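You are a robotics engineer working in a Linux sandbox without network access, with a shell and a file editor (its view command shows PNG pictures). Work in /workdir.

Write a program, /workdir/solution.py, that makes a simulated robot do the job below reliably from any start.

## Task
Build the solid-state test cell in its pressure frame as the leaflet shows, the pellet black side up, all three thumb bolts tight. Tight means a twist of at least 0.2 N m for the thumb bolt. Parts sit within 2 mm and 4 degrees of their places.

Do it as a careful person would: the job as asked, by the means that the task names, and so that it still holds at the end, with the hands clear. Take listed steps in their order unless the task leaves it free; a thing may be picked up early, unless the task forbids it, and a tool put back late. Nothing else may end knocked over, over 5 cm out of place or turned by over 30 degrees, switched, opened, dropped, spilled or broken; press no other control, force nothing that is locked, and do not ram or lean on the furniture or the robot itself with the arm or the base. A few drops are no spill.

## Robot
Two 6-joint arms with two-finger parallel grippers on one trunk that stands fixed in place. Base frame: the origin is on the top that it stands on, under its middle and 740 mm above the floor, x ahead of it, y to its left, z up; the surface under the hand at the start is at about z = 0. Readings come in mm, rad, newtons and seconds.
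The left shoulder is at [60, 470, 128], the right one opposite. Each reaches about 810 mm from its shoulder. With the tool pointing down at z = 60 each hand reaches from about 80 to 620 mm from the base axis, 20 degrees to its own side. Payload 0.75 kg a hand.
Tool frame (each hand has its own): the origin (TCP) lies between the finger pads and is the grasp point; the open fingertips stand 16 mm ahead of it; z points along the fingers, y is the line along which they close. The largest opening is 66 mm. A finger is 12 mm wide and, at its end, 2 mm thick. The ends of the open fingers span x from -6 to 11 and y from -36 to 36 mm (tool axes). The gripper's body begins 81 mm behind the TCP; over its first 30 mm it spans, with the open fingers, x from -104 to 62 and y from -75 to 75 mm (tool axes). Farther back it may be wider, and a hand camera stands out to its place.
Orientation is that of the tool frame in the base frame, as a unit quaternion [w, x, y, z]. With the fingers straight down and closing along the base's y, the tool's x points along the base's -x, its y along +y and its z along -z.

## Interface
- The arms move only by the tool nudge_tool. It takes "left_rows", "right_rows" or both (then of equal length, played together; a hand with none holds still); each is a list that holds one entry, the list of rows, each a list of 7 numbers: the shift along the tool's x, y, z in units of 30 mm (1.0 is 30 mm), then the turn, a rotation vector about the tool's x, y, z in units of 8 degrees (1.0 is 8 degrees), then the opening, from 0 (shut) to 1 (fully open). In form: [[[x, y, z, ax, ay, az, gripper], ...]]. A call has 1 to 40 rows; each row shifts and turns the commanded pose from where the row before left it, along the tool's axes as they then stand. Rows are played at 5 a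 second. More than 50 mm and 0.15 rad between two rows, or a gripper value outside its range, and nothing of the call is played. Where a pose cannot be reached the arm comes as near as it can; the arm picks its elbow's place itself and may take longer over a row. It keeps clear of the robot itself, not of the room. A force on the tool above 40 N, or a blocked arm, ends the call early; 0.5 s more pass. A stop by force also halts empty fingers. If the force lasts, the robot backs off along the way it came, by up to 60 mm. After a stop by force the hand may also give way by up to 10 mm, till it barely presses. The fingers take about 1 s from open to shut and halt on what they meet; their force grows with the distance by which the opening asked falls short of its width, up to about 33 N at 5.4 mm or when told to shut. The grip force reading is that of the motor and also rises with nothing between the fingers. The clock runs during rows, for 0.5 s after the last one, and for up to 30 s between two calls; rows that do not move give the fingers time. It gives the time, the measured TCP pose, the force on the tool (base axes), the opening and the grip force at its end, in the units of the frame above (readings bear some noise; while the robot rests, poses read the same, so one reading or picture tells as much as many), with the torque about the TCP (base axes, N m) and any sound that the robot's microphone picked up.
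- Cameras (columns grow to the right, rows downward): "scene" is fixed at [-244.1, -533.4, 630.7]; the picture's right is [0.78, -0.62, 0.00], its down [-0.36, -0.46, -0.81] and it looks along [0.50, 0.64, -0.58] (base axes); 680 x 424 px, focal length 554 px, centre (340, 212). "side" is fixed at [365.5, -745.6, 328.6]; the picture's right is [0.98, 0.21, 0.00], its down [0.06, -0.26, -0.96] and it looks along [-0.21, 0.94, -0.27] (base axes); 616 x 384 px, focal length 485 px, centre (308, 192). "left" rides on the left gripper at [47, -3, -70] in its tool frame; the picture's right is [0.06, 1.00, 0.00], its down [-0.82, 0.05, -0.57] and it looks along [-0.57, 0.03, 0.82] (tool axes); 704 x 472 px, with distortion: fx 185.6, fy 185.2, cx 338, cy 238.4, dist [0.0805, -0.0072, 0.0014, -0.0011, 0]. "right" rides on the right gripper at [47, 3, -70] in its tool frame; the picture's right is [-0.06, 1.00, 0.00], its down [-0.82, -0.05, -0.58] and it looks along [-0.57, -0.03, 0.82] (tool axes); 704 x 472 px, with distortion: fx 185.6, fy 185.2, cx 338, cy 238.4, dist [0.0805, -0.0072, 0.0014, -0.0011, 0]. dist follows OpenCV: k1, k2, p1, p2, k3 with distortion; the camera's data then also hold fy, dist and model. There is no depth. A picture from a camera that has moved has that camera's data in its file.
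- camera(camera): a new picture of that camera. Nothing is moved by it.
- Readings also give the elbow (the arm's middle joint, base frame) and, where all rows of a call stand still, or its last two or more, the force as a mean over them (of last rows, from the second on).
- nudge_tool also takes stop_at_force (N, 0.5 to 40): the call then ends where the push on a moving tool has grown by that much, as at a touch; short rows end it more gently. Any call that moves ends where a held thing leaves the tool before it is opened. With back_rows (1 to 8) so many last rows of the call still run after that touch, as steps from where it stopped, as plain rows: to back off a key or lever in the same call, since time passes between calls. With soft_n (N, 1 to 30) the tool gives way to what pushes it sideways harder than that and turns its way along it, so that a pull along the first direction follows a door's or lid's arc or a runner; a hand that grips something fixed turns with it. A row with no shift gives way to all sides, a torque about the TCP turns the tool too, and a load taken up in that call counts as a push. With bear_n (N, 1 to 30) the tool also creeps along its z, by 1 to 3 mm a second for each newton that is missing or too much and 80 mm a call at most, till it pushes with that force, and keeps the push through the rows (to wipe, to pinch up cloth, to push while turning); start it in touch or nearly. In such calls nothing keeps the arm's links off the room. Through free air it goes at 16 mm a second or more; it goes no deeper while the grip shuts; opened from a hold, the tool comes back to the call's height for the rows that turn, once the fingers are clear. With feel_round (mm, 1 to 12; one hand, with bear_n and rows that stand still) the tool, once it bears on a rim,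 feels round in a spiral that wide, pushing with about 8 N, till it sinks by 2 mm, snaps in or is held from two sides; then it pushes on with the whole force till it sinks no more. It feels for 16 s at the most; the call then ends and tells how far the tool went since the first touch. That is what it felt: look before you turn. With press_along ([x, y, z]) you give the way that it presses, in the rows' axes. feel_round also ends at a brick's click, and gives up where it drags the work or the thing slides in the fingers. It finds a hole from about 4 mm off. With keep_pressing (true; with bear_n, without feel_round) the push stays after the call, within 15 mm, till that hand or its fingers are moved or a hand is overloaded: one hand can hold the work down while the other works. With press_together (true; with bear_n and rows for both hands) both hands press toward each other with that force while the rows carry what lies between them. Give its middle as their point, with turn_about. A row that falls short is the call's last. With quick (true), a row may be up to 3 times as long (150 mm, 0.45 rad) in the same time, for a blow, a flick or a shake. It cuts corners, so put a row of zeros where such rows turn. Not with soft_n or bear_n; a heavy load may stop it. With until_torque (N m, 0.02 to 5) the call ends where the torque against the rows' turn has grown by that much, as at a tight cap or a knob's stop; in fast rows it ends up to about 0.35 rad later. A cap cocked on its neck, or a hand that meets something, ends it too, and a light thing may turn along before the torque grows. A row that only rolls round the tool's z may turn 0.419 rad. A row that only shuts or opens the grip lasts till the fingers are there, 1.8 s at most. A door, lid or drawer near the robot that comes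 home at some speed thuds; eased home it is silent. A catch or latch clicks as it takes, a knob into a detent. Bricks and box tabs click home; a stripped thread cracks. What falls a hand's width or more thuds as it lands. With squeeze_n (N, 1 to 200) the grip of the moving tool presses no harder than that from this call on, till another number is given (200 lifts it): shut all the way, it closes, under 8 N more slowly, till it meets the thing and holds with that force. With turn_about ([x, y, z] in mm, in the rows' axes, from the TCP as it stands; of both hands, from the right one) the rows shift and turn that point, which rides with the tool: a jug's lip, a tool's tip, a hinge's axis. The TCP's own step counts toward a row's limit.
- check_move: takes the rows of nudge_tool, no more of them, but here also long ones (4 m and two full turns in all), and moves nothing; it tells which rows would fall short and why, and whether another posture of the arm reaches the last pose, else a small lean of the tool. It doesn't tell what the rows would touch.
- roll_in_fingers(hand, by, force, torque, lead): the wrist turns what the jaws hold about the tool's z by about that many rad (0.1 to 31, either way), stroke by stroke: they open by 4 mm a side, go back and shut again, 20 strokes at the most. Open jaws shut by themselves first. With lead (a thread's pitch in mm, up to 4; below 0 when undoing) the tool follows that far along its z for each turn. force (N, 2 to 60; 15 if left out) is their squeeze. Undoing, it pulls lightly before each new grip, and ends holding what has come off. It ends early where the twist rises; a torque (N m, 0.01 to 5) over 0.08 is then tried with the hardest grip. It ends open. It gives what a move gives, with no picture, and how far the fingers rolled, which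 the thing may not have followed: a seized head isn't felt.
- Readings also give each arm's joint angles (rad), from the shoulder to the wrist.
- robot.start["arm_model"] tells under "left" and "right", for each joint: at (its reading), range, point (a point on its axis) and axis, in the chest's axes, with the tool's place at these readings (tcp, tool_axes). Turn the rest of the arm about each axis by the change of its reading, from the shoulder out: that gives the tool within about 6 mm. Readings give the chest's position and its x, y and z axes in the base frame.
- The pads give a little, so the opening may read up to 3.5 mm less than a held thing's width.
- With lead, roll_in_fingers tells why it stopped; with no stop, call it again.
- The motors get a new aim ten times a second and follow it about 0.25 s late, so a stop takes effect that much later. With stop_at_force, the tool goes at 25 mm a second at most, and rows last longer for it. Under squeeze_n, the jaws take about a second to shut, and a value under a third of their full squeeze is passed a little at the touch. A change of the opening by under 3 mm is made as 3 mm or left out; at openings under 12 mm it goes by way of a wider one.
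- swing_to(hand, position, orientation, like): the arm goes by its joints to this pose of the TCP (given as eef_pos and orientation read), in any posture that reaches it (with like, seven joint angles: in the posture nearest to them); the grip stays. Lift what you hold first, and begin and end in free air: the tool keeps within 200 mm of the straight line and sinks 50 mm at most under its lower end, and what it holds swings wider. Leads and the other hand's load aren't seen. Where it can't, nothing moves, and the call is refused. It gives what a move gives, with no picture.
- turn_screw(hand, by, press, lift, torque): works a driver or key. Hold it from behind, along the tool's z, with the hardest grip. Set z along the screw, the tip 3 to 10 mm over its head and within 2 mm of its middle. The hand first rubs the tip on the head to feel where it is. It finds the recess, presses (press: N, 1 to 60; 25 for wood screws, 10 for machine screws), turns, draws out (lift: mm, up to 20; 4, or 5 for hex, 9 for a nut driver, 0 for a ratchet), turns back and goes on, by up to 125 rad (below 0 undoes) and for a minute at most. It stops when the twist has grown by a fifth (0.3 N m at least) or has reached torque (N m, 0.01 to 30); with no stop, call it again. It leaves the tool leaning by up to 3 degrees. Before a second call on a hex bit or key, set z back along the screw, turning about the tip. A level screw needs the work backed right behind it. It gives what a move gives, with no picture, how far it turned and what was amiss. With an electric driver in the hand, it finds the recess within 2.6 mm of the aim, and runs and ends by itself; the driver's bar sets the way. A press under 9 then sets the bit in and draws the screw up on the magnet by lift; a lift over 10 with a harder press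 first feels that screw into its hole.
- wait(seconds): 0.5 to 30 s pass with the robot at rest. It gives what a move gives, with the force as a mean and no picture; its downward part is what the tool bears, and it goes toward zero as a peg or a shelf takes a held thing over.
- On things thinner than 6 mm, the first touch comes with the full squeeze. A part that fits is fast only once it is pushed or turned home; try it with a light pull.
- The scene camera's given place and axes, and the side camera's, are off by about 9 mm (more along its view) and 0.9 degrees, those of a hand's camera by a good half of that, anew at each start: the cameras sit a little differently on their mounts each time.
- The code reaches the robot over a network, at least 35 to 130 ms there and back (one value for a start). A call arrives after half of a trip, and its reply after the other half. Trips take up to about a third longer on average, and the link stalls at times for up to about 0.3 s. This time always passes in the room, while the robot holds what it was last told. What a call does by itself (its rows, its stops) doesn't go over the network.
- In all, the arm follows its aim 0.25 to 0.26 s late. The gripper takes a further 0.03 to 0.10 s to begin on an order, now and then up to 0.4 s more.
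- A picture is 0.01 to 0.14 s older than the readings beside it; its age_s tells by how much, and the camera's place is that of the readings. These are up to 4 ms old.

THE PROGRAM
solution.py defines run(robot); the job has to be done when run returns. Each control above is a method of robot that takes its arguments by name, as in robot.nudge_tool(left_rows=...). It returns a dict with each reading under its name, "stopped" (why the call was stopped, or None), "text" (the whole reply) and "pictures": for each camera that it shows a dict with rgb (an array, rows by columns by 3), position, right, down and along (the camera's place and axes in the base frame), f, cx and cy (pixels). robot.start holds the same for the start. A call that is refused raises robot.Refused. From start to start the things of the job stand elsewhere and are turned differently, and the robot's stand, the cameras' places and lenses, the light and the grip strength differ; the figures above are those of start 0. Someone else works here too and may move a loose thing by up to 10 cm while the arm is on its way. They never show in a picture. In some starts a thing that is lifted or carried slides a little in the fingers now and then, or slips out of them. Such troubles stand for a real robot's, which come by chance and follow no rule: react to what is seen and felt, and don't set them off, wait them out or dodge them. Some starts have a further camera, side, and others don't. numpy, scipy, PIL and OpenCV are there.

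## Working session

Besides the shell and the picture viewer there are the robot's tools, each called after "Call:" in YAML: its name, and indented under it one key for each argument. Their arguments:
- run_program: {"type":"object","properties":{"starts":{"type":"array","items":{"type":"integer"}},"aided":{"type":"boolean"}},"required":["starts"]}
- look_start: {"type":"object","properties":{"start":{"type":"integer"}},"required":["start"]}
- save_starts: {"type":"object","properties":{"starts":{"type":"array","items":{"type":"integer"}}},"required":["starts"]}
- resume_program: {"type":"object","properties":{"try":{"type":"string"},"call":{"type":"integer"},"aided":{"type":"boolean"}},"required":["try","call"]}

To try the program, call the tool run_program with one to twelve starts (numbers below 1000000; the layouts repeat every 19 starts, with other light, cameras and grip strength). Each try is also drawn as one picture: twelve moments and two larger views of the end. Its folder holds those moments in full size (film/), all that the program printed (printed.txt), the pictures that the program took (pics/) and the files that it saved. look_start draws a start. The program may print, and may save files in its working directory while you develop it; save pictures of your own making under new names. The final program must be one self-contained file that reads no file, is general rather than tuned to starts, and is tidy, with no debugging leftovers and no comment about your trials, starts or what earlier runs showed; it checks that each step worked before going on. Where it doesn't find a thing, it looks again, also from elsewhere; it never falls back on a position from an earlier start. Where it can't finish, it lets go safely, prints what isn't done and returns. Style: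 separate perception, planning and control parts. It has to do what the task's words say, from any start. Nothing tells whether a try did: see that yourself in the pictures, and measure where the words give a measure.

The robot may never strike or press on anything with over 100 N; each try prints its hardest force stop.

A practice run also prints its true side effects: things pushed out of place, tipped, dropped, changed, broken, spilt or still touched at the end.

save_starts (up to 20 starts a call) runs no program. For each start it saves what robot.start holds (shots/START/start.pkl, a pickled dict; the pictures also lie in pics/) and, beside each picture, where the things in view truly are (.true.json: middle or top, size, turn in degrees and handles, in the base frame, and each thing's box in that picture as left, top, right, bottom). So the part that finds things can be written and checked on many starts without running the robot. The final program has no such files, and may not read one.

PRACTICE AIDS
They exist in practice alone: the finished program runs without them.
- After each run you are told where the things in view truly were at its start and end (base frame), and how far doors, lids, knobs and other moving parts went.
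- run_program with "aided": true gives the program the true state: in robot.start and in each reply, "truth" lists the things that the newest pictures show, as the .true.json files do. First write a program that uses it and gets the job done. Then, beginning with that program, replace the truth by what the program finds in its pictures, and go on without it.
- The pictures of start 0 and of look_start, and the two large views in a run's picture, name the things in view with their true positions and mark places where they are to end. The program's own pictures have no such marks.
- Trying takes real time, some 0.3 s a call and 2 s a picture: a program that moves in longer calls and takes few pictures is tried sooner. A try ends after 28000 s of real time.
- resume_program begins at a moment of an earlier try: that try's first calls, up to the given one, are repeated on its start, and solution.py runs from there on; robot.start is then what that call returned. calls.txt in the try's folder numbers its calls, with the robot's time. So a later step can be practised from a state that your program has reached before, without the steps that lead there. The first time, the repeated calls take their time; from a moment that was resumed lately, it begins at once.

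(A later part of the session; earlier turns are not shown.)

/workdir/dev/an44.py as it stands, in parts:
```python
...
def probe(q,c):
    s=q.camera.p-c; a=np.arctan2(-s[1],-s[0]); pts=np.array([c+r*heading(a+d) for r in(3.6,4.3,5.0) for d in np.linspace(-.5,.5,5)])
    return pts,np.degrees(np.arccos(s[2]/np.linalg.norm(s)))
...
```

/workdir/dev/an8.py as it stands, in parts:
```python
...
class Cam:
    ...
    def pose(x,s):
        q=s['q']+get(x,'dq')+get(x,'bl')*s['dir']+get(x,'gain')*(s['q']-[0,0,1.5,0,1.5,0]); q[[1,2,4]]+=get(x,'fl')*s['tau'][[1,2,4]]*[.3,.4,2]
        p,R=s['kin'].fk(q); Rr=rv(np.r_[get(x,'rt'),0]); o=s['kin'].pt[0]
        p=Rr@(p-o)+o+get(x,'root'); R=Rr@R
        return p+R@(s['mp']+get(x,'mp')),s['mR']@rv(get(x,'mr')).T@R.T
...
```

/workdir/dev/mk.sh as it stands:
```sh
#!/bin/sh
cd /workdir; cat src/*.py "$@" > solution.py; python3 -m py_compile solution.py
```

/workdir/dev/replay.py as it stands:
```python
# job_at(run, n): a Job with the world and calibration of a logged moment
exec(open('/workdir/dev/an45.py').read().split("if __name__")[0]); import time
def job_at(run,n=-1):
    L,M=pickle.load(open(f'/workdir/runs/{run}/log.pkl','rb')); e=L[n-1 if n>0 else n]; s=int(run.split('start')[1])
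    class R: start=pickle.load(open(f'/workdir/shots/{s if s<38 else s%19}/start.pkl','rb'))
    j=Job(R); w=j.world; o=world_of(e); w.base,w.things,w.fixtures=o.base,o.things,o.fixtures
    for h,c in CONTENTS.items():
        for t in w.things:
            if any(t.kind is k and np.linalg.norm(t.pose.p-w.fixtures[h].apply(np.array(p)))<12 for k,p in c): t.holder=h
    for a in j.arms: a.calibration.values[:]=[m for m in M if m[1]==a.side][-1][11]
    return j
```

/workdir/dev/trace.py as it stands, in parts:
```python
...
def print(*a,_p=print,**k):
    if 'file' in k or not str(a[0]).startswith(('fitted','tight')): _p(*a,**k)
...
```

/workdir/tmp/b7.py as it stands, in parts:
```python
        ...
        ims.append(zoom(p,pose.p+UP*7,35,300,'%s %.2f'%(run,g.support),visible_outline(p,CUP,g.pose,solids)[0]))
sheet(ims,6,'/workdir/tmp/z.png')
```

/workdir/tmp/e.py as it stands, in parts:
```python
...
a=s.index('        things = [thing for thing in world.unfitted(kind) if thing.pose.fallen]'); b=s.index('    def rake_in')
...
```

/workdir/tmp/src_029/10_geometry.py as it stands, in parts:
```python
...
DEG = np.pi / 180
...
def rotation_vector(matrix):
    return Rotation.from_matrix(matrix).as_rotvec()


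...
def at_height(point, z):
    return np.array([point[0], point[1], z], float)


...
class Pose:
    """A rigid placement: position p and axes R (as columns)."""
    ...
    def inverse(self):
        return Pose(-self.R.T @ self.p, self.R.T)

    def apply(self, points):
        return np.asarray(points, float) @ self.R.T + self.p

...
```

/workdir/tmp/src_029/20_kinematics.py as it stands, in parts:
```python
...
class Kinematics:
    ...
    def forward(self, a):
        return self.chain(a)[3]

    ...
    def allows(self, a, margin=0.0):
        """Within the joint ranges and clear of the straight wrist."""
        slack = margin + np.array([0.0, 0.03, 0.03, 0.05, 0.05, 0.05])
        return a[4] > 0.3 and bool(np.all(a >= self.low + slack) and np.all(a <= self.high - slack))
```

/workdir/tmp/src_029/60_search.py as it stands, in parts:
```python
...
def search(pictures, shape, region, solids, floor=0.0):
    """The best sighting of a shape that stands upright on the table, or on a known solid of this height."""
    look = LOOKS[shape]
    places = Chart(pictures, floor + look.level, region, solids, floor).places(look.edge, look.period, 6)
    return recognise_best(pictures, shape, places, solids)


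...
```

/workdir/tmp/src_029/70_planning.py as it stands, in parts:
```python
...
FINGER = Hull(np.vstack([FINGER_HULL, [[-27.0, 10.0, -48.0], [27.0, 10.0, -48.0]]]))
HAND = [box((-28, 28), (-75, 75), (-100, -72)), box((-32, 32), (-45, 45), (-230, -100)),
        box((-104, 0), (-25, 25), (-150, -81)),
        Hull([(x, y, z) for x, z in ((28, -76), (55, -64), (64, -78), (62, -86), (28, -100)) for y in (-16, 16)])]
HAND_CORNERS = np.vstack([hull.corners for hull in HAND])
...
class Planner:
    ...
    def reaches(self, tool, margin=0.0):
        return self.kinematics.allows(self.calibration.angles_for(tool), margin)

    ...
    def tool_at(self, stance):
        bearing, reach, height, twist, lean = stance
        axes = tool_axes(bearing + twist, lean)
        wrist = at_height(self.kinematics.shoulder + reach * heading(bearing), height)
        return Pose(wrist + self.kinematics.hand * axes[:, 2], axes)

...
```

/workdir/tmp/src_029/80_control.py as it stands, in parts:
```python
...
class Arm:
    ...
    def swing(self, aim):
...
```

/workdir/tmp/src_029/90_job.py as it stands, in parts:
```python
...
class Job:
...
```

```bash
cd /workdir; cat > dev/probe3.py <<'EOF'

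import pickle
def run(robot):
    job=Job(robot); arm=job.arms[1]; k=arm.kinematics; P=arm.planner; rng=np.random.default_rng(int(abs(robot.start['right_eef_pos'][0])*10)); out=[]
    def rows_for(poses):
        rows=[]; pose=k.forward(arm.aimed)
        for t in poses:
            s=pose.inverse()@t; rows.append(np.r_[s.p/30,rotation_vector(s.R)/(8*DEG),1.0].tolist()); pose=t
        return rows
    arm.swing(k.inverse(P.tool_at(np.array([0.0,300,470,0,0]))))
    for i in range(45):
        a0=rng.choice([rng.uniform(-1.05,1.3),1.29]); lean=rng.choice([rng.uniform(-30,40),rng.uniform(40,70),rng.uniform(40,70)])*DEG; twist=rng.uniform(-170,170)*DEG
        top=P.tool_at(np.array([a0,300,430,twist,lean]))
        if not k.allows(k.inverse(top)): continue
        try: arm.swing(k.inverse(top))
        except Trouble as e: print('swing',e); continue
        for z in (rng.uniform(15,45),rng.uniform(45,110),rng.uniform(110,180)):
            h=z+k.hand*np.cos(lean); reaches=[r for r in np.arange(300,60,-6.0) if k.allows(k.inverse(P.tool_at(np.array([a0,r,h,twist,lean]))))]
            if len(reaches)<5 or reaches[0]<299: continue
            poses=[P.tool_at(np.array([a0,r,h,twist,lean])) for r in reaches]
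            try: r=robot.check_move(right_rows=[rows_for(poses)])
            except robot.Refused as e: print('refused',e); continue
            out.append(dict(a0=a0,lean=lean,twist=twist,h=h,reaches=reaches,text=r['text']))
    pickle.dump(out,open('probe.pkl','wb'))
    for o in out[:6]: print(o['text'][:600])
EOF
sh dev/mk.sh dev/probe3.py
```

```text
(no output)
```

Call:
run_program:
  starts: [11]
  aided: true

```text
start 11: the program ran to its end; ended at 90 s after 137 calls; force stops 0; side effects: none; picture: runs/030_start11/film.png
truly, at the start (base frame, mm): pressure frame base middle [177.0, -76.0, 11.0], turned -170.0 degrees; white insulator cup middle [46.0, 242.0, 7.0], turned 150.0 degrees; steel piston middle [330.0, 239.0, 19.0], turned 158.0 degrees; seal ring middle [200.0, 114.0, 24.0], turned -90.0 degrees; cell body middle [229.0, 313.0, 19.0], turned -124.0 degrees; steel jacket middle [-66.0, 168.0, 12.0], turned 12.0 degrees; cell pellet middle [200.0, 158.0, 25.0], turned -90.0 degrees; seal ring middle [200.0, 68.0, 24.0], turned -90.0 degrees; brass piston middle [104.0, 138.0, 12.0], turned 173.0 degrees; black insulator cap middle [87.0, 44.0, 7.0], turned 110.0 degrees; pressure plate middle [-37.0, -327.0, 14.0], turned 175.0 degrees; spacer sleeve middle [161.0, -227.0, 54.0], turned -112.0 degrees; spacer sleeve middle [141.0, -275.0, 54.0], turned -112.0 degrees; spacer sleeve middle [122.0, -323.0, 54.0], turned -112.0 degrees; thumb bolt middle [204.0, -245.0, 63.0], turned -112.0 degrees; thumb bolt middle [186.0, -295.0, 63.0], turned -112.0 degrees
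truly, at the end (base frame, mm): pressure frame base middle [177.0, -76.0, 11.0], turned -170.0 degrees; white insulator cup middle [46.0, 242.0, 7.0], turned 150.0 degrees; steel piston middle [330.0, 239.0, 19.0], turned 158.0 degrees; seal ring middle [200.0, 114.0, 24.0], turned -90.0 degrees; cell body middle [229.0, 313.0, 19.0], turned -124.0 degrees; steel jacket middle [-66.0, 168.0, 12.0], turned 12.0 degrees; cell pellet middle [200.0, 158.0, 25.0], turned -90.0 degrees; seal ring middle [200.0, 68.0, 24.0], turned -90.0 degrees; brass piston middle [104.0, 138.0, 12.0], turned 173.0 degrees; black insulator cap middle [87.0, 44.0, 7.0], turned 110.0 degrees; pressure plate middle [-37.0, -327.0, 14.0], turned 175.0 degrees; spacer sleeve middle [161.0, -227.0, 54.0], turned -112.0 degrees; spacer sleeve middle [141.0, -275.0, 54.0], turned -112.0 degrees; spacer sleeve middle [122.0, -323.0, 54.0], turned -112.0 degrees; thumb bolt middle [204.0, -245.0, 63.0], turned -112.0 degrees; thumb bolt middle [186.0, -295.0, 63.0], turned -112.0 degrees
right hand would fall short: row 26, 27, 28, 29, 30, 31, 32, 33, 34, 35, 36, 37, 38, 39, 40 (row 26: the arm would meet the robot's body; short by 4.0 mm and 0.0 rad; no clear posture reaches the last pose from here)
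right hand would fall short: row 34, 35, 36, 37, 38, 39, 40 (row 34: the arm would meet the robot's body; short by 7.0 mm and 0.0 rad; no clear posture reaches the last pose from here)
every row is in reach
right hand would fall short: row 26, 27, 28, 29, 30, 31, 32, 33, 34, 35, 36, 37, 38, 39, 40 (row 26: the arm would meet the robot's body; short by 3.0 mm and 0.0 rad; no clear posture reaches the last pose from here)
every row is in reach
every row is in reach
```

```bash
cd /workdir; sed -i 's/range(45)/range(500)/; s/for o in out\[:6\]: print(o\[.text.\]\[:600\])/print(len(out))/' dev/probe3.py; sh dev/mk.sh dev/probe3.py
```

```text
(no output)
```

Call:
run_program:
  starts: [11]
  aided: true

```text
start 11: the program ran to its end; ended at 1174 s after 1600 calls; force stops 2, the hardest at 63 N; side effects: none; picture: runs/031_start11/film.png
truly, at the start (base frame, mm): pressure frame base middle [177.0, -76.0, 11.0], turned -170.0 degrees; white insulator cup middle [46.0, 242.0, 7.0], turned 150.0 degrees; steel piston middle [330.0, 239.0, 19.0], turned 158.0 degrees; seal ring middle [200.0, 114.0, 24.0], turned -90.0 degrees; cell body middle [229.0, 313.0, 19.0], turned -124.0 degrees; steel jacket middle [-66.0, 168.0, 12.0], turned 12.0 degrees; cell pellet middle [200.0, 158.0, 25.0], turned -90.0 degrees; seal ring middle [200.0, 68.0, 24.0], turned -90.0 degrees; brass piston middle [104.0, 138.0, 12.0], turned 173.0 degrees; black insulator cap middle [87.0, 44.0, 7.0], turned 110.0 degrees; pressure plate middle [-37.0, -327.0, 14.0], turned 175.0 degrees; spacer sleeve middle [161.0, -227.0, 54.0], turned -112.0 degrees; spacer sleeve middle [141.0, -275.0, 54.0], turned -112.0 degrees; spacer sleeve middle [122.0, -323.0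, 54.0], turned -112.0 degrees; thumb bolt middle [204.0, -245.0, 63.0], turned -112.0 degrees; thumb bolt middle [186.0, -295.0, 63.0], turned -112.0 degrees
truly, at the end (base frame, mm): pressure frame base middle [176.0, -75.0, 11.0], turned -170.0 degrees; white insulator cup middle [46.0, 242.0, 7.0], turned 150.0 degrees; steel piston middle [448.0, 352.0, 19.0], turned -93.0 degrees; seal ring middle [197.0, 117.0, 24.0], turned -87.0 degrees; cell body middle [229.0, 313.0, 19.0], turned -124.0 degrees; steel jacket middle [-66.0, 168.0, 12.0], turned 12.0 degrees; cell pellet middle [196.0, 160.0, 25.0], turned -87.0 degrees; seal ring middle [200.0, 72.0, 24.0], turned -86.0 degrees; brass piston middle [104.0, 138.0, 12.0], turned 173.0 degrees; black insulator cap middle [87.0, 44.0, 7.0], turned 110.0 degrees; pressure plate middle [-37.0, -327.0, 14.0], turned 175.0 degrees; spacer sleeve middle [161.0, -227.0, 54.0], turned -112.0 degrees; spacer sleeve middle [141.0, -275.0, 54.0], turned -112.0 degrees; spacer sleeve middle [122.0, -323.0, 54.0], turned -112.0 degrees; thumb bolt middle [204.0, -245.0, 63.0], turned -112.0 degrees; thumb bolt middle [186.0, -295.0, 63.0], turned -112.0 degrees
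swing the right arm was stopped: stopped (right hand): the arm was blocked (hand on the other arm); the commanded pose is now the measured one
swing the right arm was stopped: stopped (right hand): the arm was blocked (hand on something outside); the commanded pose is now the measured one
swing the right arm was stopped: stopped (right hand): the force on the tool passed its limit at 63 N (the readings are from after the stop); the commanded pose is now the measured one
swing the right arm was stopped: stopped (right hand): the force on the tool passed its limit at 50 N (the readings are from after the stop); the commanded pose is now the measured one
1168
```

```bash
cd /workdir; sh dev/mk.sh; cat > tmp/k2.py <<'EOF'
exec(open('/workdir/dev/replay.py').read()); import re
j=job_at('029_start125'); a=j.arms[1]; k=a.kinematics; P=a.planner
D=pickle.load(open('/workdir/runs/031_start11/probe.pkl','rb')); B=[]; FREE=[]
from collections import Counter; C=Counter()
for o in D:
    m=re.search(r'\(row (\d+): (.*?); short by ([\d.]+) mm and ([\d.]+) rad',o['text'])
    T=lambda r:P.tool_at(np.array([o['a0'],r,o['h'],o['twist'],o['lean']]))
    if not m: C[o['text'][:30]]+=1; FREE+=[T(r) for r in o['reaches']]; continue
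    row=int(m[1]); C[m[2]+(' first' if row==1 else '')]+=1
    if row==1 or "robot's body" not in m[2]: continue
    r=o['reaches'][row-1]; FREE+=[T(r) for r in o['reaches'][:row-1]]
    B.append((T(r+min(float(m[3]),6)),o,r,float(m[3])))
print(C)
rows=[]
for t,o,r,s in B:
    Cn=t.apply(HAND_CORNERS); d=np.hypot(*(Cn[:,:2]-k.shoulder[:2]).T); i=np.argmin(d+1000*(Cn[:,2]>215))
    rows.append((d[i],i,Cn[i,2],o['a0']/DEG,o['lean']/DEG,o['twist']/DEG,o['h'],r,s,np.degrees(np.arctan2(*(Cn[i,:2]-k.shoulder[:2])[::-1]))-o['a0']/DEG))
rows=np.array(sorted(rows,reverse=True)); np.set_printoptions(precision=0); print(len(rows)); print(rows[:45])
pickle.dump(([(t.p,t.R) for t,*_ in B],[(t.p,t.R) for t in FREE]),open('/workdir/tmp/bound.pkl','wb'))
EOF
python3 tmp/k2.py
```

```text
Counter({"the arm would meet the robot's body": 813, 'every row is in reach': 336, 'joint 6 at its end (1 is at the shoulder)': 12, "the arm would meet the robot's body first": 7})
813
[[ 164.   17.  198.  -40.  -29.  -10.  353.  126.    6.  -11.]
 [ 155.   19.  214.   65.  -20.   16.  361.   96.    5.   15.]
 [ 147.   17.  198.   47.  -24.  -36.  349.  114.    3.  -19.]
 [ 120.    1.   87.    2.   62. -121.  123.  222.    4.  -36.]
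 [ 119.    0.  110.   -2.   65. -115.  127.  210.    4.  -31.]
 [ 118.    1.   83.  -12.   52. -120.  139.  216.    6.  -34.]
 [ 118.   30.   78.  -23.   26.   -4.  207.  120.    5.   -8.]
 [ 118.    5.   50.   68.   61. -117.  135.  210.    7.  -28.]
 [ 118.    4.   41.   -4.   65. -114.  109.  204.    6.  -21.]
 [ 118.    1.  101.  -14.   41. -117.  179.  210.    5.  -31.]
 [ 117.    1.  117.  -12.   52. -120.  173.  216.    5.  -34.]
 [ 117.    0.  114.   74.   47. -117.  162.  210.    5.  -24.]
 [ 117.    6.   45.   13.   67.  114.  110.  204.    7.   22.]
 [ 117.    1.   81.   74.   55. -122.  132.  222.    4.  -32.]
 [ 117.    5.   57.   74.   54. -114.  155.  204.    7.  -24.]
 [ 117.    2.  117.   25.   45.  114.  168.  204.    7.   26.]
 [ 117.    0.  123.    2.   62. -121.  146.  216.    9.  -25.]
 [ 117.    2.  118.   10.   46.  117.  167.  210.    5.   24.]
 [ 116.   17.  205.   -3.  -21.  -55.  353.   84.    7.  -30.]
 [ 116.    4.   50.   74.   70. -111.  110.  198.    6.  -26.]
 [ 116.    5.   61.   74.   48. -111.  168.  198.    6.  -22.]
 [ 116.    0.  103.   74.   67. -118.  115.  210.    7.  -29.]
 [ 116.    6.   38.   74.   62.  114.  110.  204.    5.   19.]
 [ 116.    0.  125.   74.   46. -114.  175.  204.    4.  -27.]
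 [ 115.    4.   76.   74.   70. -111.  137.  198.    5.  -27.]
 [ 115.    1.   95.   53.   45. -139.  166.  240.    7.   -8.]
 [ 115.    4.   57.   74.   56. -102.  137.  186.    5.  -25.]
 [ 115.    1.   79.   74.   66. -126.  105.  228.    6.  -31.]
 [ 114.    1.  100.   74.   63. -124.  132.  222.    7.  -34.]
 [ 114.    5.  104.   47.  -24.  -36.  208.  216.    5.   -7.]
 [ 114.    7.   61.    4.   43.  107.  173.  192.    8.   21.]
 [ 114.    2.  123.   32.   42.  116.  178.  204.    6.   24.]
 [ 114.    4.   53.   74.   66. -102.  119.  180.    5.  -34.]
 [ 114.    5.   57.   74.   36. -107.  176.  192.    6.  -14.]
 [ 114.    0.  104.   41.  -29. -117.  205.  150.    6.   29.]
 [ 114.    0.  121.   74.   39. -111.  182.  198.    4.  -27.]
 [ 114.    3.   93.   74.   54.  121.  146.  216.    5.   34.]
 [ 114.    1.   92.   74.   61. -124.  130.  222.    9.  -33.]
 [ 114.    3.   84.   74.   57.  121.  129.  216.    5.   35.]
 [ 114.    3.   87.   74.   58.  123.  130.  222.    4.   33.]
 [ 114.    3.   97.  -33.   45.  142.  168.  240.    7.    5.]
 [ 114.    7.   44.  -34.   64.  121.  126.  216.    4.   25.]
 [ 114.    0.   99.    6.  -21.  -87.  202.  186.    3.    3.]
 [ 114.    4.   55.   65.   57. -104.  133.  186.    7.  -25.]
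 [ 113.    4.   48.   74.   64. -105.  116.  186.    7.  -29.]]
```

```bash
cd /workdir; cat > tmp/k3.py <<'EOF'
exec(open('/workdir/dev/replay.py').read())
j=job_at('029_start125'); a=j.arms[1]; k=a.kinematics
B,F=pickle.load(open('/workdir/tmp/bound.pkl','rb')); B=[Pose(*b) for b in B]; F=[Pose(*b) for b in F]
def edges(h):
    c=h.corners; pts=[]
    for i in range(len(c)):
        for q in range(i):
            pts.append(np.linspace(c[i],c[q],9))
    return np.vstack(pts)
E=[edges(h) for h in HAND]+[np.vstack([edges(FINGER)+[0,33,0],(edges(FINGER)+[0,33,0])*[1,-1,1]])]
R=[]
for t in B:
    row=[]
    for e in E:
        p=t.apply(e); d=np.hypot(*(p[:,:2]-k.shoulder[:2]).T); dd=d+np.maximum(0,p[:,2]-170); i=dd.argmin(); row.append((d[i],p[i,2]))
    R.append(row)
R=np.array(R); d=R[:,:,0]+np.maximum(0,R[:,:,1]-170); w=d.argmin(1)
import matplotlib; matplotlib.use('Agg'); import matplotlib.pyplot as plt
plt.figure(figsize=(10,8))
for h in range(5): plt.plot(R[w==h,h,0],R[w==h,h,1],'.',label=str(h))
plt.legend(); plt.grid(); plt.savefig('/workdir/tmp/z.png')
EOF
python3 tmp/k3.py 2>&1 | tail -3
```

```text
    import matplotlib; matplotlib.use('Agg'); import matplotlib.pyplot as plt
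    ^^^^^^^^^^^^^^^^^
ModuleNotFoundError: No module named 'matplotlib'
```

```bash
cd /workdir; sed -i '/matplotlib/,$d' tmp/k3.py; cat >> tmp/k3.py <<'EOF'
np.set_printoptions(precision=0)
for h in range(5):
    for lo,hi in((0,60),(60,90),(90,120),(120,150),(150,175),(175,400)):
        m=(w==h)&(R[:,h,1]>=lo)&(R[:,h,1]<hi)
        if m.sum(): print(h,lo,hi,m.sum(),np.percentile(R[m,h,0],[0,10,50,90,100]))
EOF
python3 tmp/k3.py
```

```text
0 0 60 24 [ 51. 103. 112. 116. 118.]
0 60 90 64 [ 90. 101. 109. 115. 119.]
0 90 120 134 [ 61.  84. 100. 113. 118.]
0 120 150 84 [ 40.  52.  88.  99. 109.]
0 150 175 106 [18. 34. 51. 86. 99.]
0 175 400 29 [15. 22. 37. 67. 81.]
1 90 120 4 [35. 46. 74. 85. 89.]
1 120 150 53 [ 32.  36.  51.  79. 103.]
1 150 175 114 [ 15.  26.  49.  90. 107.]
1 175 400 19 [ 13.  16.  30.  77. 104.]
2 90 120 5 [ 48.  52.  83. 107. 110.]
2 120 150 26 [ 23.  52.  74. 101. 109.]
2 150 175 28 [ 5. 14. 55. 85. 96.]
2 175 400 5 [ 4. 20. 52. 77. 89.]
3 60 90 1 [98. 98. 98. 98. 98.]
3 90 120 9 [74. 75. 88. 96. 98.]
3 120 150 12 [ 55.  58.  81.  94. 106.]
3 150 175 11 [28. 40. 72. 92. 94.]
3 175 400 2 [49. 49. 51. 52. 53.]
4 60 90 6 [104. 105. 106. 113. 115.]
4 90 120 6 [ 54.  59.  87. 104. 105.]
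4 120 150 3 [ 83.  86.  99. 103. 104.]
4 150 175 66 [14. 18. 35. 48. 95.]
4 175 400 2 [ 8.  9. 14. 19. 21.]
```

```bash
cd /workdir; cat > tmp/k4.py <<'EOF'
exec(open('/workdir/dev/replay.py').read())
j=job_at('029_start125'); a=j.arms[1]; k=a.kinematics
B,F=pickle.load(open('/workdir/tmp/bound.pkl','rb'))
Bp=np.array([b[0] for b in B])-at_height(k.shoulder,0); BR=np.array([b[1] for b in B])
wr=Bp-k.hand*BR[:,:,2]; m=(np.hypot(wr[:,0],wr[:,1])>135); Bp,BR=Bp[m],BR[m]; print(m.sum())
S=np.linspace(0,1,15)[:,None]
def caps(x):
    return [(np.array([x[2],-x[3],x[4]]),np.array([x[2],x[3],x[4]]),x[5]),(np.array([x[6],0,x[7]]),np.array([x[8],0,x[9]]),x[10]),(np.array([x[11],0,x[12]]),np.array([x[11],0,x[12]]),x[13]),
            (np.array([0,-x[14],x[15]]),np.array([0,x[14],x[15]]),x[16]),(np.array([0,0,x[17]]),np.array([0,0,-200.]),x[18])]
def dist(x,p,R):
    out=[]
    for A,Bq,r in caps(x):
        pts=p[:,None]+np.einsum('nij,kj->nki',R,A+(Bq-A)*S)
        out.append((np.sqrt(pts[...,0]**2+pts[...,1]**2+np.maximum(0,pts[...,2]-x[0])**2+np.minimum(0,pts[...,2]-x[1])**2)).min(1)-r)
    return np.array(out)
x0=np.array([90,40, 0,55,-85,135, -80,-110,-20,-110,125, 50,-75,110, 40,-20,115, -100,130.])
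best=None
for t in range(4):
    r=least_squares(lambda x:dist(x,Bp,BR).min(0),x0+np.random.default_rng(t).normal(0,6,len(x0))*(t>0),loss='soft_l1',max_nfev=60)
    if best is None or r.cost<best.cost: best=r
x=best.x; np.set_printoptions(precision=1); print(x); d=dist(x,Bp,BR); w=d.argmin(0)
for i in range(5):
    if (w==i).any(): print(i,(w==i).sum(),np.percentile(d.min(0)[w==i],[0,5,25,50,75,95,100]))
EOF
timeout 300 python3 tmp/k4.py
```

```text
449
[-12114.8  12274.      -6.9     57.     -94.6  17246.     -58.7   -161.9      6.2   -108.1  17246.2     55.6    -82.2    111.8     34.4    -37.2  17246.    -101.8    125.9]
0 203 [-0.1 -0.1 -0.   0.   0.   0.1  0.1]
1 34 [-0.1 -0.1 -0.   0.   0.   0.1  0.1]
3 212 [-0.2 -0.1 -0.   0.   0.   0.1  0.4]
```

```bash
cd /workdir; sed -i 's/+np.minimum(0,pts\[...,2\]-x\[1\])\*\*2//; s/loss=.soft_l1.,max_nfev=60/loss="soft_l1",max_nfev=80,bounds=(x0-45,x0+45)/' tmp/k4.py; timeout 300 python3 tmp/k4.py
```

```text
449
[  45.    -1.6   -2.7   37.4  -88.5  158.   -48.5 -155.   -11.8 -127.5  170.    62.3  -88.   112.9   38.4  -32.   138.   -97.3  156.2]
0 251 [-23.9 -12.7  -4.    0.    3.    5.9  14.2]
1 12 [-5.  -4.8 -3.   0.9  7.6 17.8 18.1]
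2 1 [0. 0. 0. 0. 0. 0. 0.]
3 184 [-23.7  -9.6  -4.    0.1   3.6   8.2  22.2]
4 1 [0. 0. 0. 0. 0. 0. 0.]
```

```bash
cd /workdir; wc -l src/*.py; cat src/70_planning.py
```

```text
   114 src/10_geometry.py
    78 src/20_kinematics.py
   178 src/30_picture.py
   225 src/40_shapes.py
   122 src/45_parts.py
    83 src/50_calibration.py
   357 src/60_search.py
   267 src/70_planning.py
   281 src/75_transfers.py
   234 src/80_control.py
   163 src/85_scout.py
   510 src/90_job.py
  2612 total


# =====================================================================
# Planning: clearances, grips and routes
# =====================================================================

PINCH = np.array([2.8, 0.0, 12.0])          # the point of the tool that lies on a held part's axis
OPEN = 66.0


class Hull:
    def __init__(self, corners):
        self.corners = np.array(corners, float)
        self.planes = np.unique(ConvexHull(self.corners).equations.round(3), axis=0)

    def distance(self, points):
        return float((points @ self.planes[:, :3].T + self.planes[:, 3]).max(axis=1).min(initial=200.0))


def box(xs, ys, zs):
    return Hull([(x, y, z) for x in xs for y in ys for z in zs])


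FINGER = Hull(np.vstack([FINGER_HULL, [[-27.0, 10.0, -48.0], [27.0, 10.0, -48.0]]]))
HAND = [box((-28, 28), (-75, 75), (-100, -72)), box((-32, 32), (-45, 45), (-230, -100)),
        box((-104, 0), (-25, 25), (-150, -81)),
        Hull([(x, y, z) for x, z in ((28, -76), (55, -64), (64, -78), (62, -86), (28, -100)) for y in (-16, 16)])]
HAND_CORNERS = np.vstack([hull.corners for hull in HAND])


def finger_clearance(tool, opening, cloud):
    local = tool.local(cloud)
    local[:, 1] = np.abs(local[:, 1]) - opening / 2
    return FINGER.distance(local[(np.abs(local) < 110).all(axis=1)])


def arm_clearance(kinematics, tool, cloud):
    """Of the gripper's body and the forearm, from the cloud and from the table."""
    elbow, wrist, _, _ = kinematics.chain(kinematics.inverse(tool))
    share = np.clip((cloud - wrist) @ (elbow - wrist) / kinematics.fore ** 2, 0, 1)
    forearm = np.linalg.norm(cloud - wrist - share[:, None] * (elbow - wrist), axis=1).min() - 45.0
    local = tool.local(cloud)
    local = local[(np.abs(local - [-35, 0, -150]) < [130, 135, 140]).all(axis=1)]
    return min([forearm, tool.apply(HAND_CORNERS)[:, 2].min()] + [hull.distance(local) for hull in HAND])


class Hold:
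    """A part in the fingers, with its pose in the tool's frame, and its anchor: that pose when it last clearly moved."""

    def __init__(self, thing, kind, pose, support, taken_at):
        self.thing, self.kind, self.pose, self.anchor = thing, kind, pose, pose
        self.support, self.taken_at, self.returns = support, taken_at, 0

    def update(self, pose):
        change, self.pose = self.anchor.change_to(pose), pose
        if np.linalg.norm(change[:3]) > 1.2 or np.linalg.norm(change[3:]) > 1.5 * DEG:
            self.anchor = pose

    def clearance(self, tool, cloud):
        part, shape = tool @ self.pose, self.kind.shape
        local = part.local(cloud)
        beside = np.hypot(local[:, 0], local[:, 1]) - shape.radius
        return min(lowest(shape, part), np.maximum(beside, np.maximum(-local[:, 2], local[:, 2] - shape.height)).min())


def lowest(shape, pose):
    return (shape.surface @ pose.R[2]).min() + pose.p[2]


def yaw_and_lean(tool):
    return tool.yaw, np.arctan2(tool.R[:, 2] @ heading(tool.yaw), -tool.R[2, 2])


def pinching(point, yaw, lean):
    """The tool's pose with its pinch at a point."""
    axes = tool_axes(yaw, lean)
    return Pose(point - axes @ PINCH, axes)


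def shortfall(kind, lean):
    """A hand that leans far may take a standing part with the very tips, this far short of its axis."""
    return np.clip(0.8 * (lean / DEG - 60.0), 0.0, 3.0 + 0.12 * kind.width)


def gripping(kind, place, yaw, lean):
    """The tool's pose when it holds a part at a place; yaw and lean count as if the part stood upright.

    A hand that leans far takes a standing part higher up, to keep its camera off the table."""
    if kind.askew:
        axes = rot_z(place.yaw + kind.askew)
        points = place.apply(kind.shape.surface) @ axes
        middle = axes @ (points.min(axis=0) + points.max(axis=0)) / 2
        return pinching(at_height(middle, points[:, 2].min() + 5.5 + 4.5 * abs(np.sin(lean))), place.yaw + kind.askew, lean)
    tips, short, corner = kind.tips, 0.0, 0.0 if kind.shape is RING else 4.5
    if not place.fallen:
        tips = np.clip(56.0 * np.sin(lean) - 94.0 * np.cos(lean) + 6.0, tips, max(tips, kind.shape.height - 3.5))
        short = shortfall(kind, lean)
    pinch = UP * (tips + 4.0 * abs(np.cos(lean)) + corner * abs(np.sin(lean))) - short * heading(yaw)
    return Pose(place.p, place.R @ rot_z(-place.yaw)) @ pinching(pinch, yaw, lean)


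def spread(kind):
    """The opening with which the fingers go round a part."""
    return min(kind.width + 16.0, OPEN)


def straight(a, b, step=6.0):
    """Poses along the straight way from a to b, without a itself."""
    change = a.change_to(b)
    count = int(max(np.linalg.norm(change[:3]), 200 * np.linalg.norm(change[3:])) / step) + 1
    return [a.varied(change * (i + 1) / count) for i in range(count)]


class Planner:
    """Plans for one arm. A stance is the wrist's bearing, reach and height, and the tool's twist and lean."""

    def __init__(self, calibration, world):
        self.calibration, self.kinematics, self.world = calibration, calibration.kinematics, world

    def reaches(self, tool, margin=0.0):
        return self.kinematics.allows(self.calibration.angles_for(tool), margin)

    def bearing(self, point):
        return np.arctan2(*(point - self.kinematics.shoulder)[1::-1])

    def stance(self, tool):
        wrist = tool.p - self.kinematics.hand * tool.R[:, 2]
        yaw, lean = yaw_and_lean(tool)
        bearing = self.bearing(wrist)
        return np.array([bearing, apart(wrist, self.kinematics.shoulder), wrist[2], wrap(yaw - bearing), lean])

    def tool_at(self, stance):
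        bearing, reach, height, twist, lean = stance
        axes = tool_axes(bearing + twist, lean)
        wrist = at_height(self.kinematics.shoulder + reach * heading(bearing), height)
        return Pose(wrist + self.kinematics.hand * axes[:, 2], axes)

    def clearance(self, tool, opening, cloud, hold=None):
        least = min(finger_clearance(tool, opening, cloud), arm_clearance(self.kinematics, tool, cloud), tool.p[2] - 16)
        return least if hold is None else min(least, hold.clearance(tool, cloud))

    def raised(self, tool, height):
        """The stance with the TCP at least at this height, drawn in as far as the arm's length demands."""
        stance = self.stance(tool.shifted(UP * max(0.0, height - tool.p[2])))
        rise = stance[2] - self.kinematics.shoulder[2]
        stance[1] = min(stance[1], np.sqrt(max(596.0 ** 2 - rise ** 2, 200.0 ** 2)))
        return stance

    def leg(self, a, b):
        count = int(np.abs((b - a) * [550, 1, 1, 130, 220]).max() / 12) + 1
        return [self.tool_at(a + (b - a) * (i + 1) / count) for i in range(count)]

    def route(self, start, goal, opening, hold=None):
        """Legs (lists of tool poses) from start to goal that keep clear of everything, or None."""
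        cloud = self.world.cloud([] if hold is None else [hold.thing])
        ends = [(tool, min(self.clearance(tool, opening, cloud, hold), 18.0) - 1.0) for tool in (start, goal)]

        def clear(tool):
            needed = min([18.0] + [own + 0.15 * max(0.0, apart(tool.p, end.p) - 15) for end, own in ends])
            return self.reaches(tool, -0.02) and self.clearance(tool, opening, cloud, hold) >= needed

        first, last = self.stance(start), self.stance(goal)
        for ways in chain(self.detours(start, goal), self.side_steps(first, last, clear)):
            stances = [first] + ways + [last]
            legs = [self.leg(a, b) for a, b in zip(stances, stances[1:]) if np.abs(a - b).max() > 1e-3]
            if all(clear(tool) for leg in legs for tool in leg):
                return legs
        return None

    def detours(self, start, goal):
        yield []
        low = max(start.p[2], goal.p[2])
        heights = [low] + [height for height in range(60, 340, 30) if height > low + 10]
        for height in heights:
            yield [self.raised(start, height), self.raised(goal, height)]
        for height in heights[len(heights) // 2:]:
            a, b = self.raised(start, height), self.raised(goal, height)
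            for reach in (330.0, 230.0):
                yield [a, np.r_[a[0], reach, height + 200, a[3], 0.0], np.r_[b[0], reach, height + 200, b[3], 0.0], b]

    def side_steps(self, first, last, clear):
        """Ways that leave one stance and enter the other from the side, for where the arm can't rise over things."""
        steps = [np.array([turn, -inward, rise, 0.0, 0.0])
                 for turn, inward, rise in product((0.0, 0.2, -0.2, 0.45, -0.45), (0.0, 70.0, 160.0), (0.0, 50.0, 110.0, 190.0))]
        outs, ins = ([end + step for step in steps if all(map(clear, self.leg(end, end + step)))] for end in (first, last))

        def length(ways):
            return np.linalg.norm(np.diff([first, *ways, last], axis=0) * [450, 1, 0.5, 0, 0], axis=1).sum()

        for ways in sorted(product(outs, ins), key=length)[:400]:
            if all(map(clear, self.leg(*ways)[::3])):
                yield list(ways)

    def yaws(self, step):
        """All round; they include the one that reaches farthest past the end of the shoulder's turn."""
        return np.sign(self.kinematics.shoulder[1]) * (np.pi / 2 - TURN_INWARD) + np.arange(0, 360, step) * DEG

    def grips(self, kind, place, lean, rise, cloud, yaws=None):
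        """Ways (cost, yaw) to hold a part at a place and to come there from rise mm above, the best first."""
        found, floor = [], lowest(kind.shape, place)
        near = cloud[np.linalg.norm(cloud[:, :2] - place.p[:2], axis=1) < 450]
        if yaws is None:
            yaws = place.yaw + np.array([0.0, np.pi]) if abs(place.R[2, 2]) < 0.9 else self.yaws(5 if lean > 42 * DEG else 15)
        for yaw in yaws:
            tool = gripping(kind, place, yaw, lean)
            above = tool.shifted(UP * rise)
            if tool.apply(HAND_CORNERS)[:, 2].min() < 5.0 or not (self.reaches(tool, 0.012) and self.reaches(above, 0.012)):
                continue
            fingers = finger_clearance(tool, spread(kind), near[np.abs(near[:, 2] - floor) > 0.6])
            rest = min(arm_clearance(self.kinematics, pose, near) for pose in (tool, above))
            if fingers > 2.0 and rest > 5.0:
                cost = (3.0 * abs(yaw_and_lean(tool)[1]) + 0.15 * abs(wrap(tool.yaw - self.bearing(place.p)))
                        + 0.1 * max(0.0, 10 - fingers) + 0.04 * max(0.0, 30 - rest)
                        + self.strain(above) + 1.5 * self.blind(tool, near))
                found.append((cost, yaw))
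        return sorted(found)

    def blind(self, tool, cloud):
        """Something stands between the camera and the fingertips."""
        sight, local = self.calibration.mount.p - PINCH, tool.local(cloud) - PINCH
        share = np.clip(local @ sight / (sight @ sight), 0.2, 1.0)
        return np.linalg.norm(local - share[:, None] * sight, axis=1).min() < 8.0

    def strain(self, tool):
        """Grows near the ends of the arm's reach and turn."""
        a = self.calibration.angles_for(tool)
        to_limit = min(a[0] - self.kinematics.low[0], self.kinematics.high[0] - a[0])
        return 5.0 * max(0.0, 0.75 - a[2]) + 8.0 * max(0.0, 0.04 - to_limit)

    def viewpoints(self, point, distance, count, leans, hold=None):
        """Tool poses, well apart, from which the camera has a point in its free view."""
        cloud, found = self.world.cloud([] if hold is None else [hold.thing]), []
        sight = self.calibration.mount.p + distance * np.array([-0.12, 0.0, 1.0])
        for lean in np.array(leans) * DEG:
            for twist in np.array([0, 75, -75, 35, -35, 110, -110, 150, -150]) * DEG:
                axes = tool_axes(self.bearing(point) + twist, lean)
                tool = Pose(point - axes @ sight, axes)
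                if (len(found) < count and all(abs(wrap(twist - other)) > 60 * DEG for other, _ in found)
                        and self.reaches(tool, 0.03) and self.clearance(tool, OPEN, cloud, hold) > 25):
                    found.append((twist, tool))
        return [tool for _, tool in sorted(found, key=lambda view: view[0])]

    def base_views(self):
        """Tool poses round the base, in postures that differ enough to tell the joints' errors apart."""
        base, cloud, views = self.world.base.p, self.world.cloud(), []
        for twist, lean, height in ((70, 0, 130), (120, 15, 90), (40, -20, 110), (-20, 30, 70), (-40, 0, 100),
                                    (-70, 0, 60), (-120, 15, 150)):
            yaw, lean = self.bearing(base) + twist * DEG, lean * DEG
            stance = self.stance(pinching(base + UP * height + heading(yaw) * (20 - height * np.tan(lean)), yaw, lean))
            stance[0] = np.clip(stance[0], self.kinematics.low[0] + 0.06, self.kinematics.high[0] - 0.06)
            low = self.tool_at(stance)
            tools = (self.tool_at(self.raised(low, low.p[2] + up) * [1, 0.98, 1, 1, 1]) for up in range(0, 150, 20))
            views += list(islice((t for t in tools if self.reaches(t, 0.03) and self.clearance(t, OPEN, cloud) > 30), 1))
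        return views

    def overview(self, round_):
        """Tool poses high over this arm's half of the table; each round has other ones."""
        side, shift = np.sign(self.kinematics.shoulder[1]), np.array([-30.0, 30.0, 10.0, 25.0, 0.0]) * [0, 1, -0.7][round_]
        views = np.array([(280, 130, 235, -10, 35), (300, 170, 220, 0, 0), (190, 160, 220, -10, 0),
                          (110, 190, 220, -135, 20), (140, 270, 220, -170, 0), (110, 330, 220, -185, 28),
                          (210, 420, 220, 10, 0), (340, 420, 220, 0, 12), (340, 290, 240, 0, 30)]) + shift
        tools = [Pose([x, side * y, z], tool_axes(side * yaw * DEG, lean * DEG)) for x, y, z, yaw, lean in views]
        return [tool for tool in tools if self.reaches(tool, 0.02)]

    @property
    def parking(self):
        return self.tool_at(np.array([0.2 * np.sign(self.kinematics.shoulder[1]), 230.0, 470.0, 0.0, 0.0]))
```

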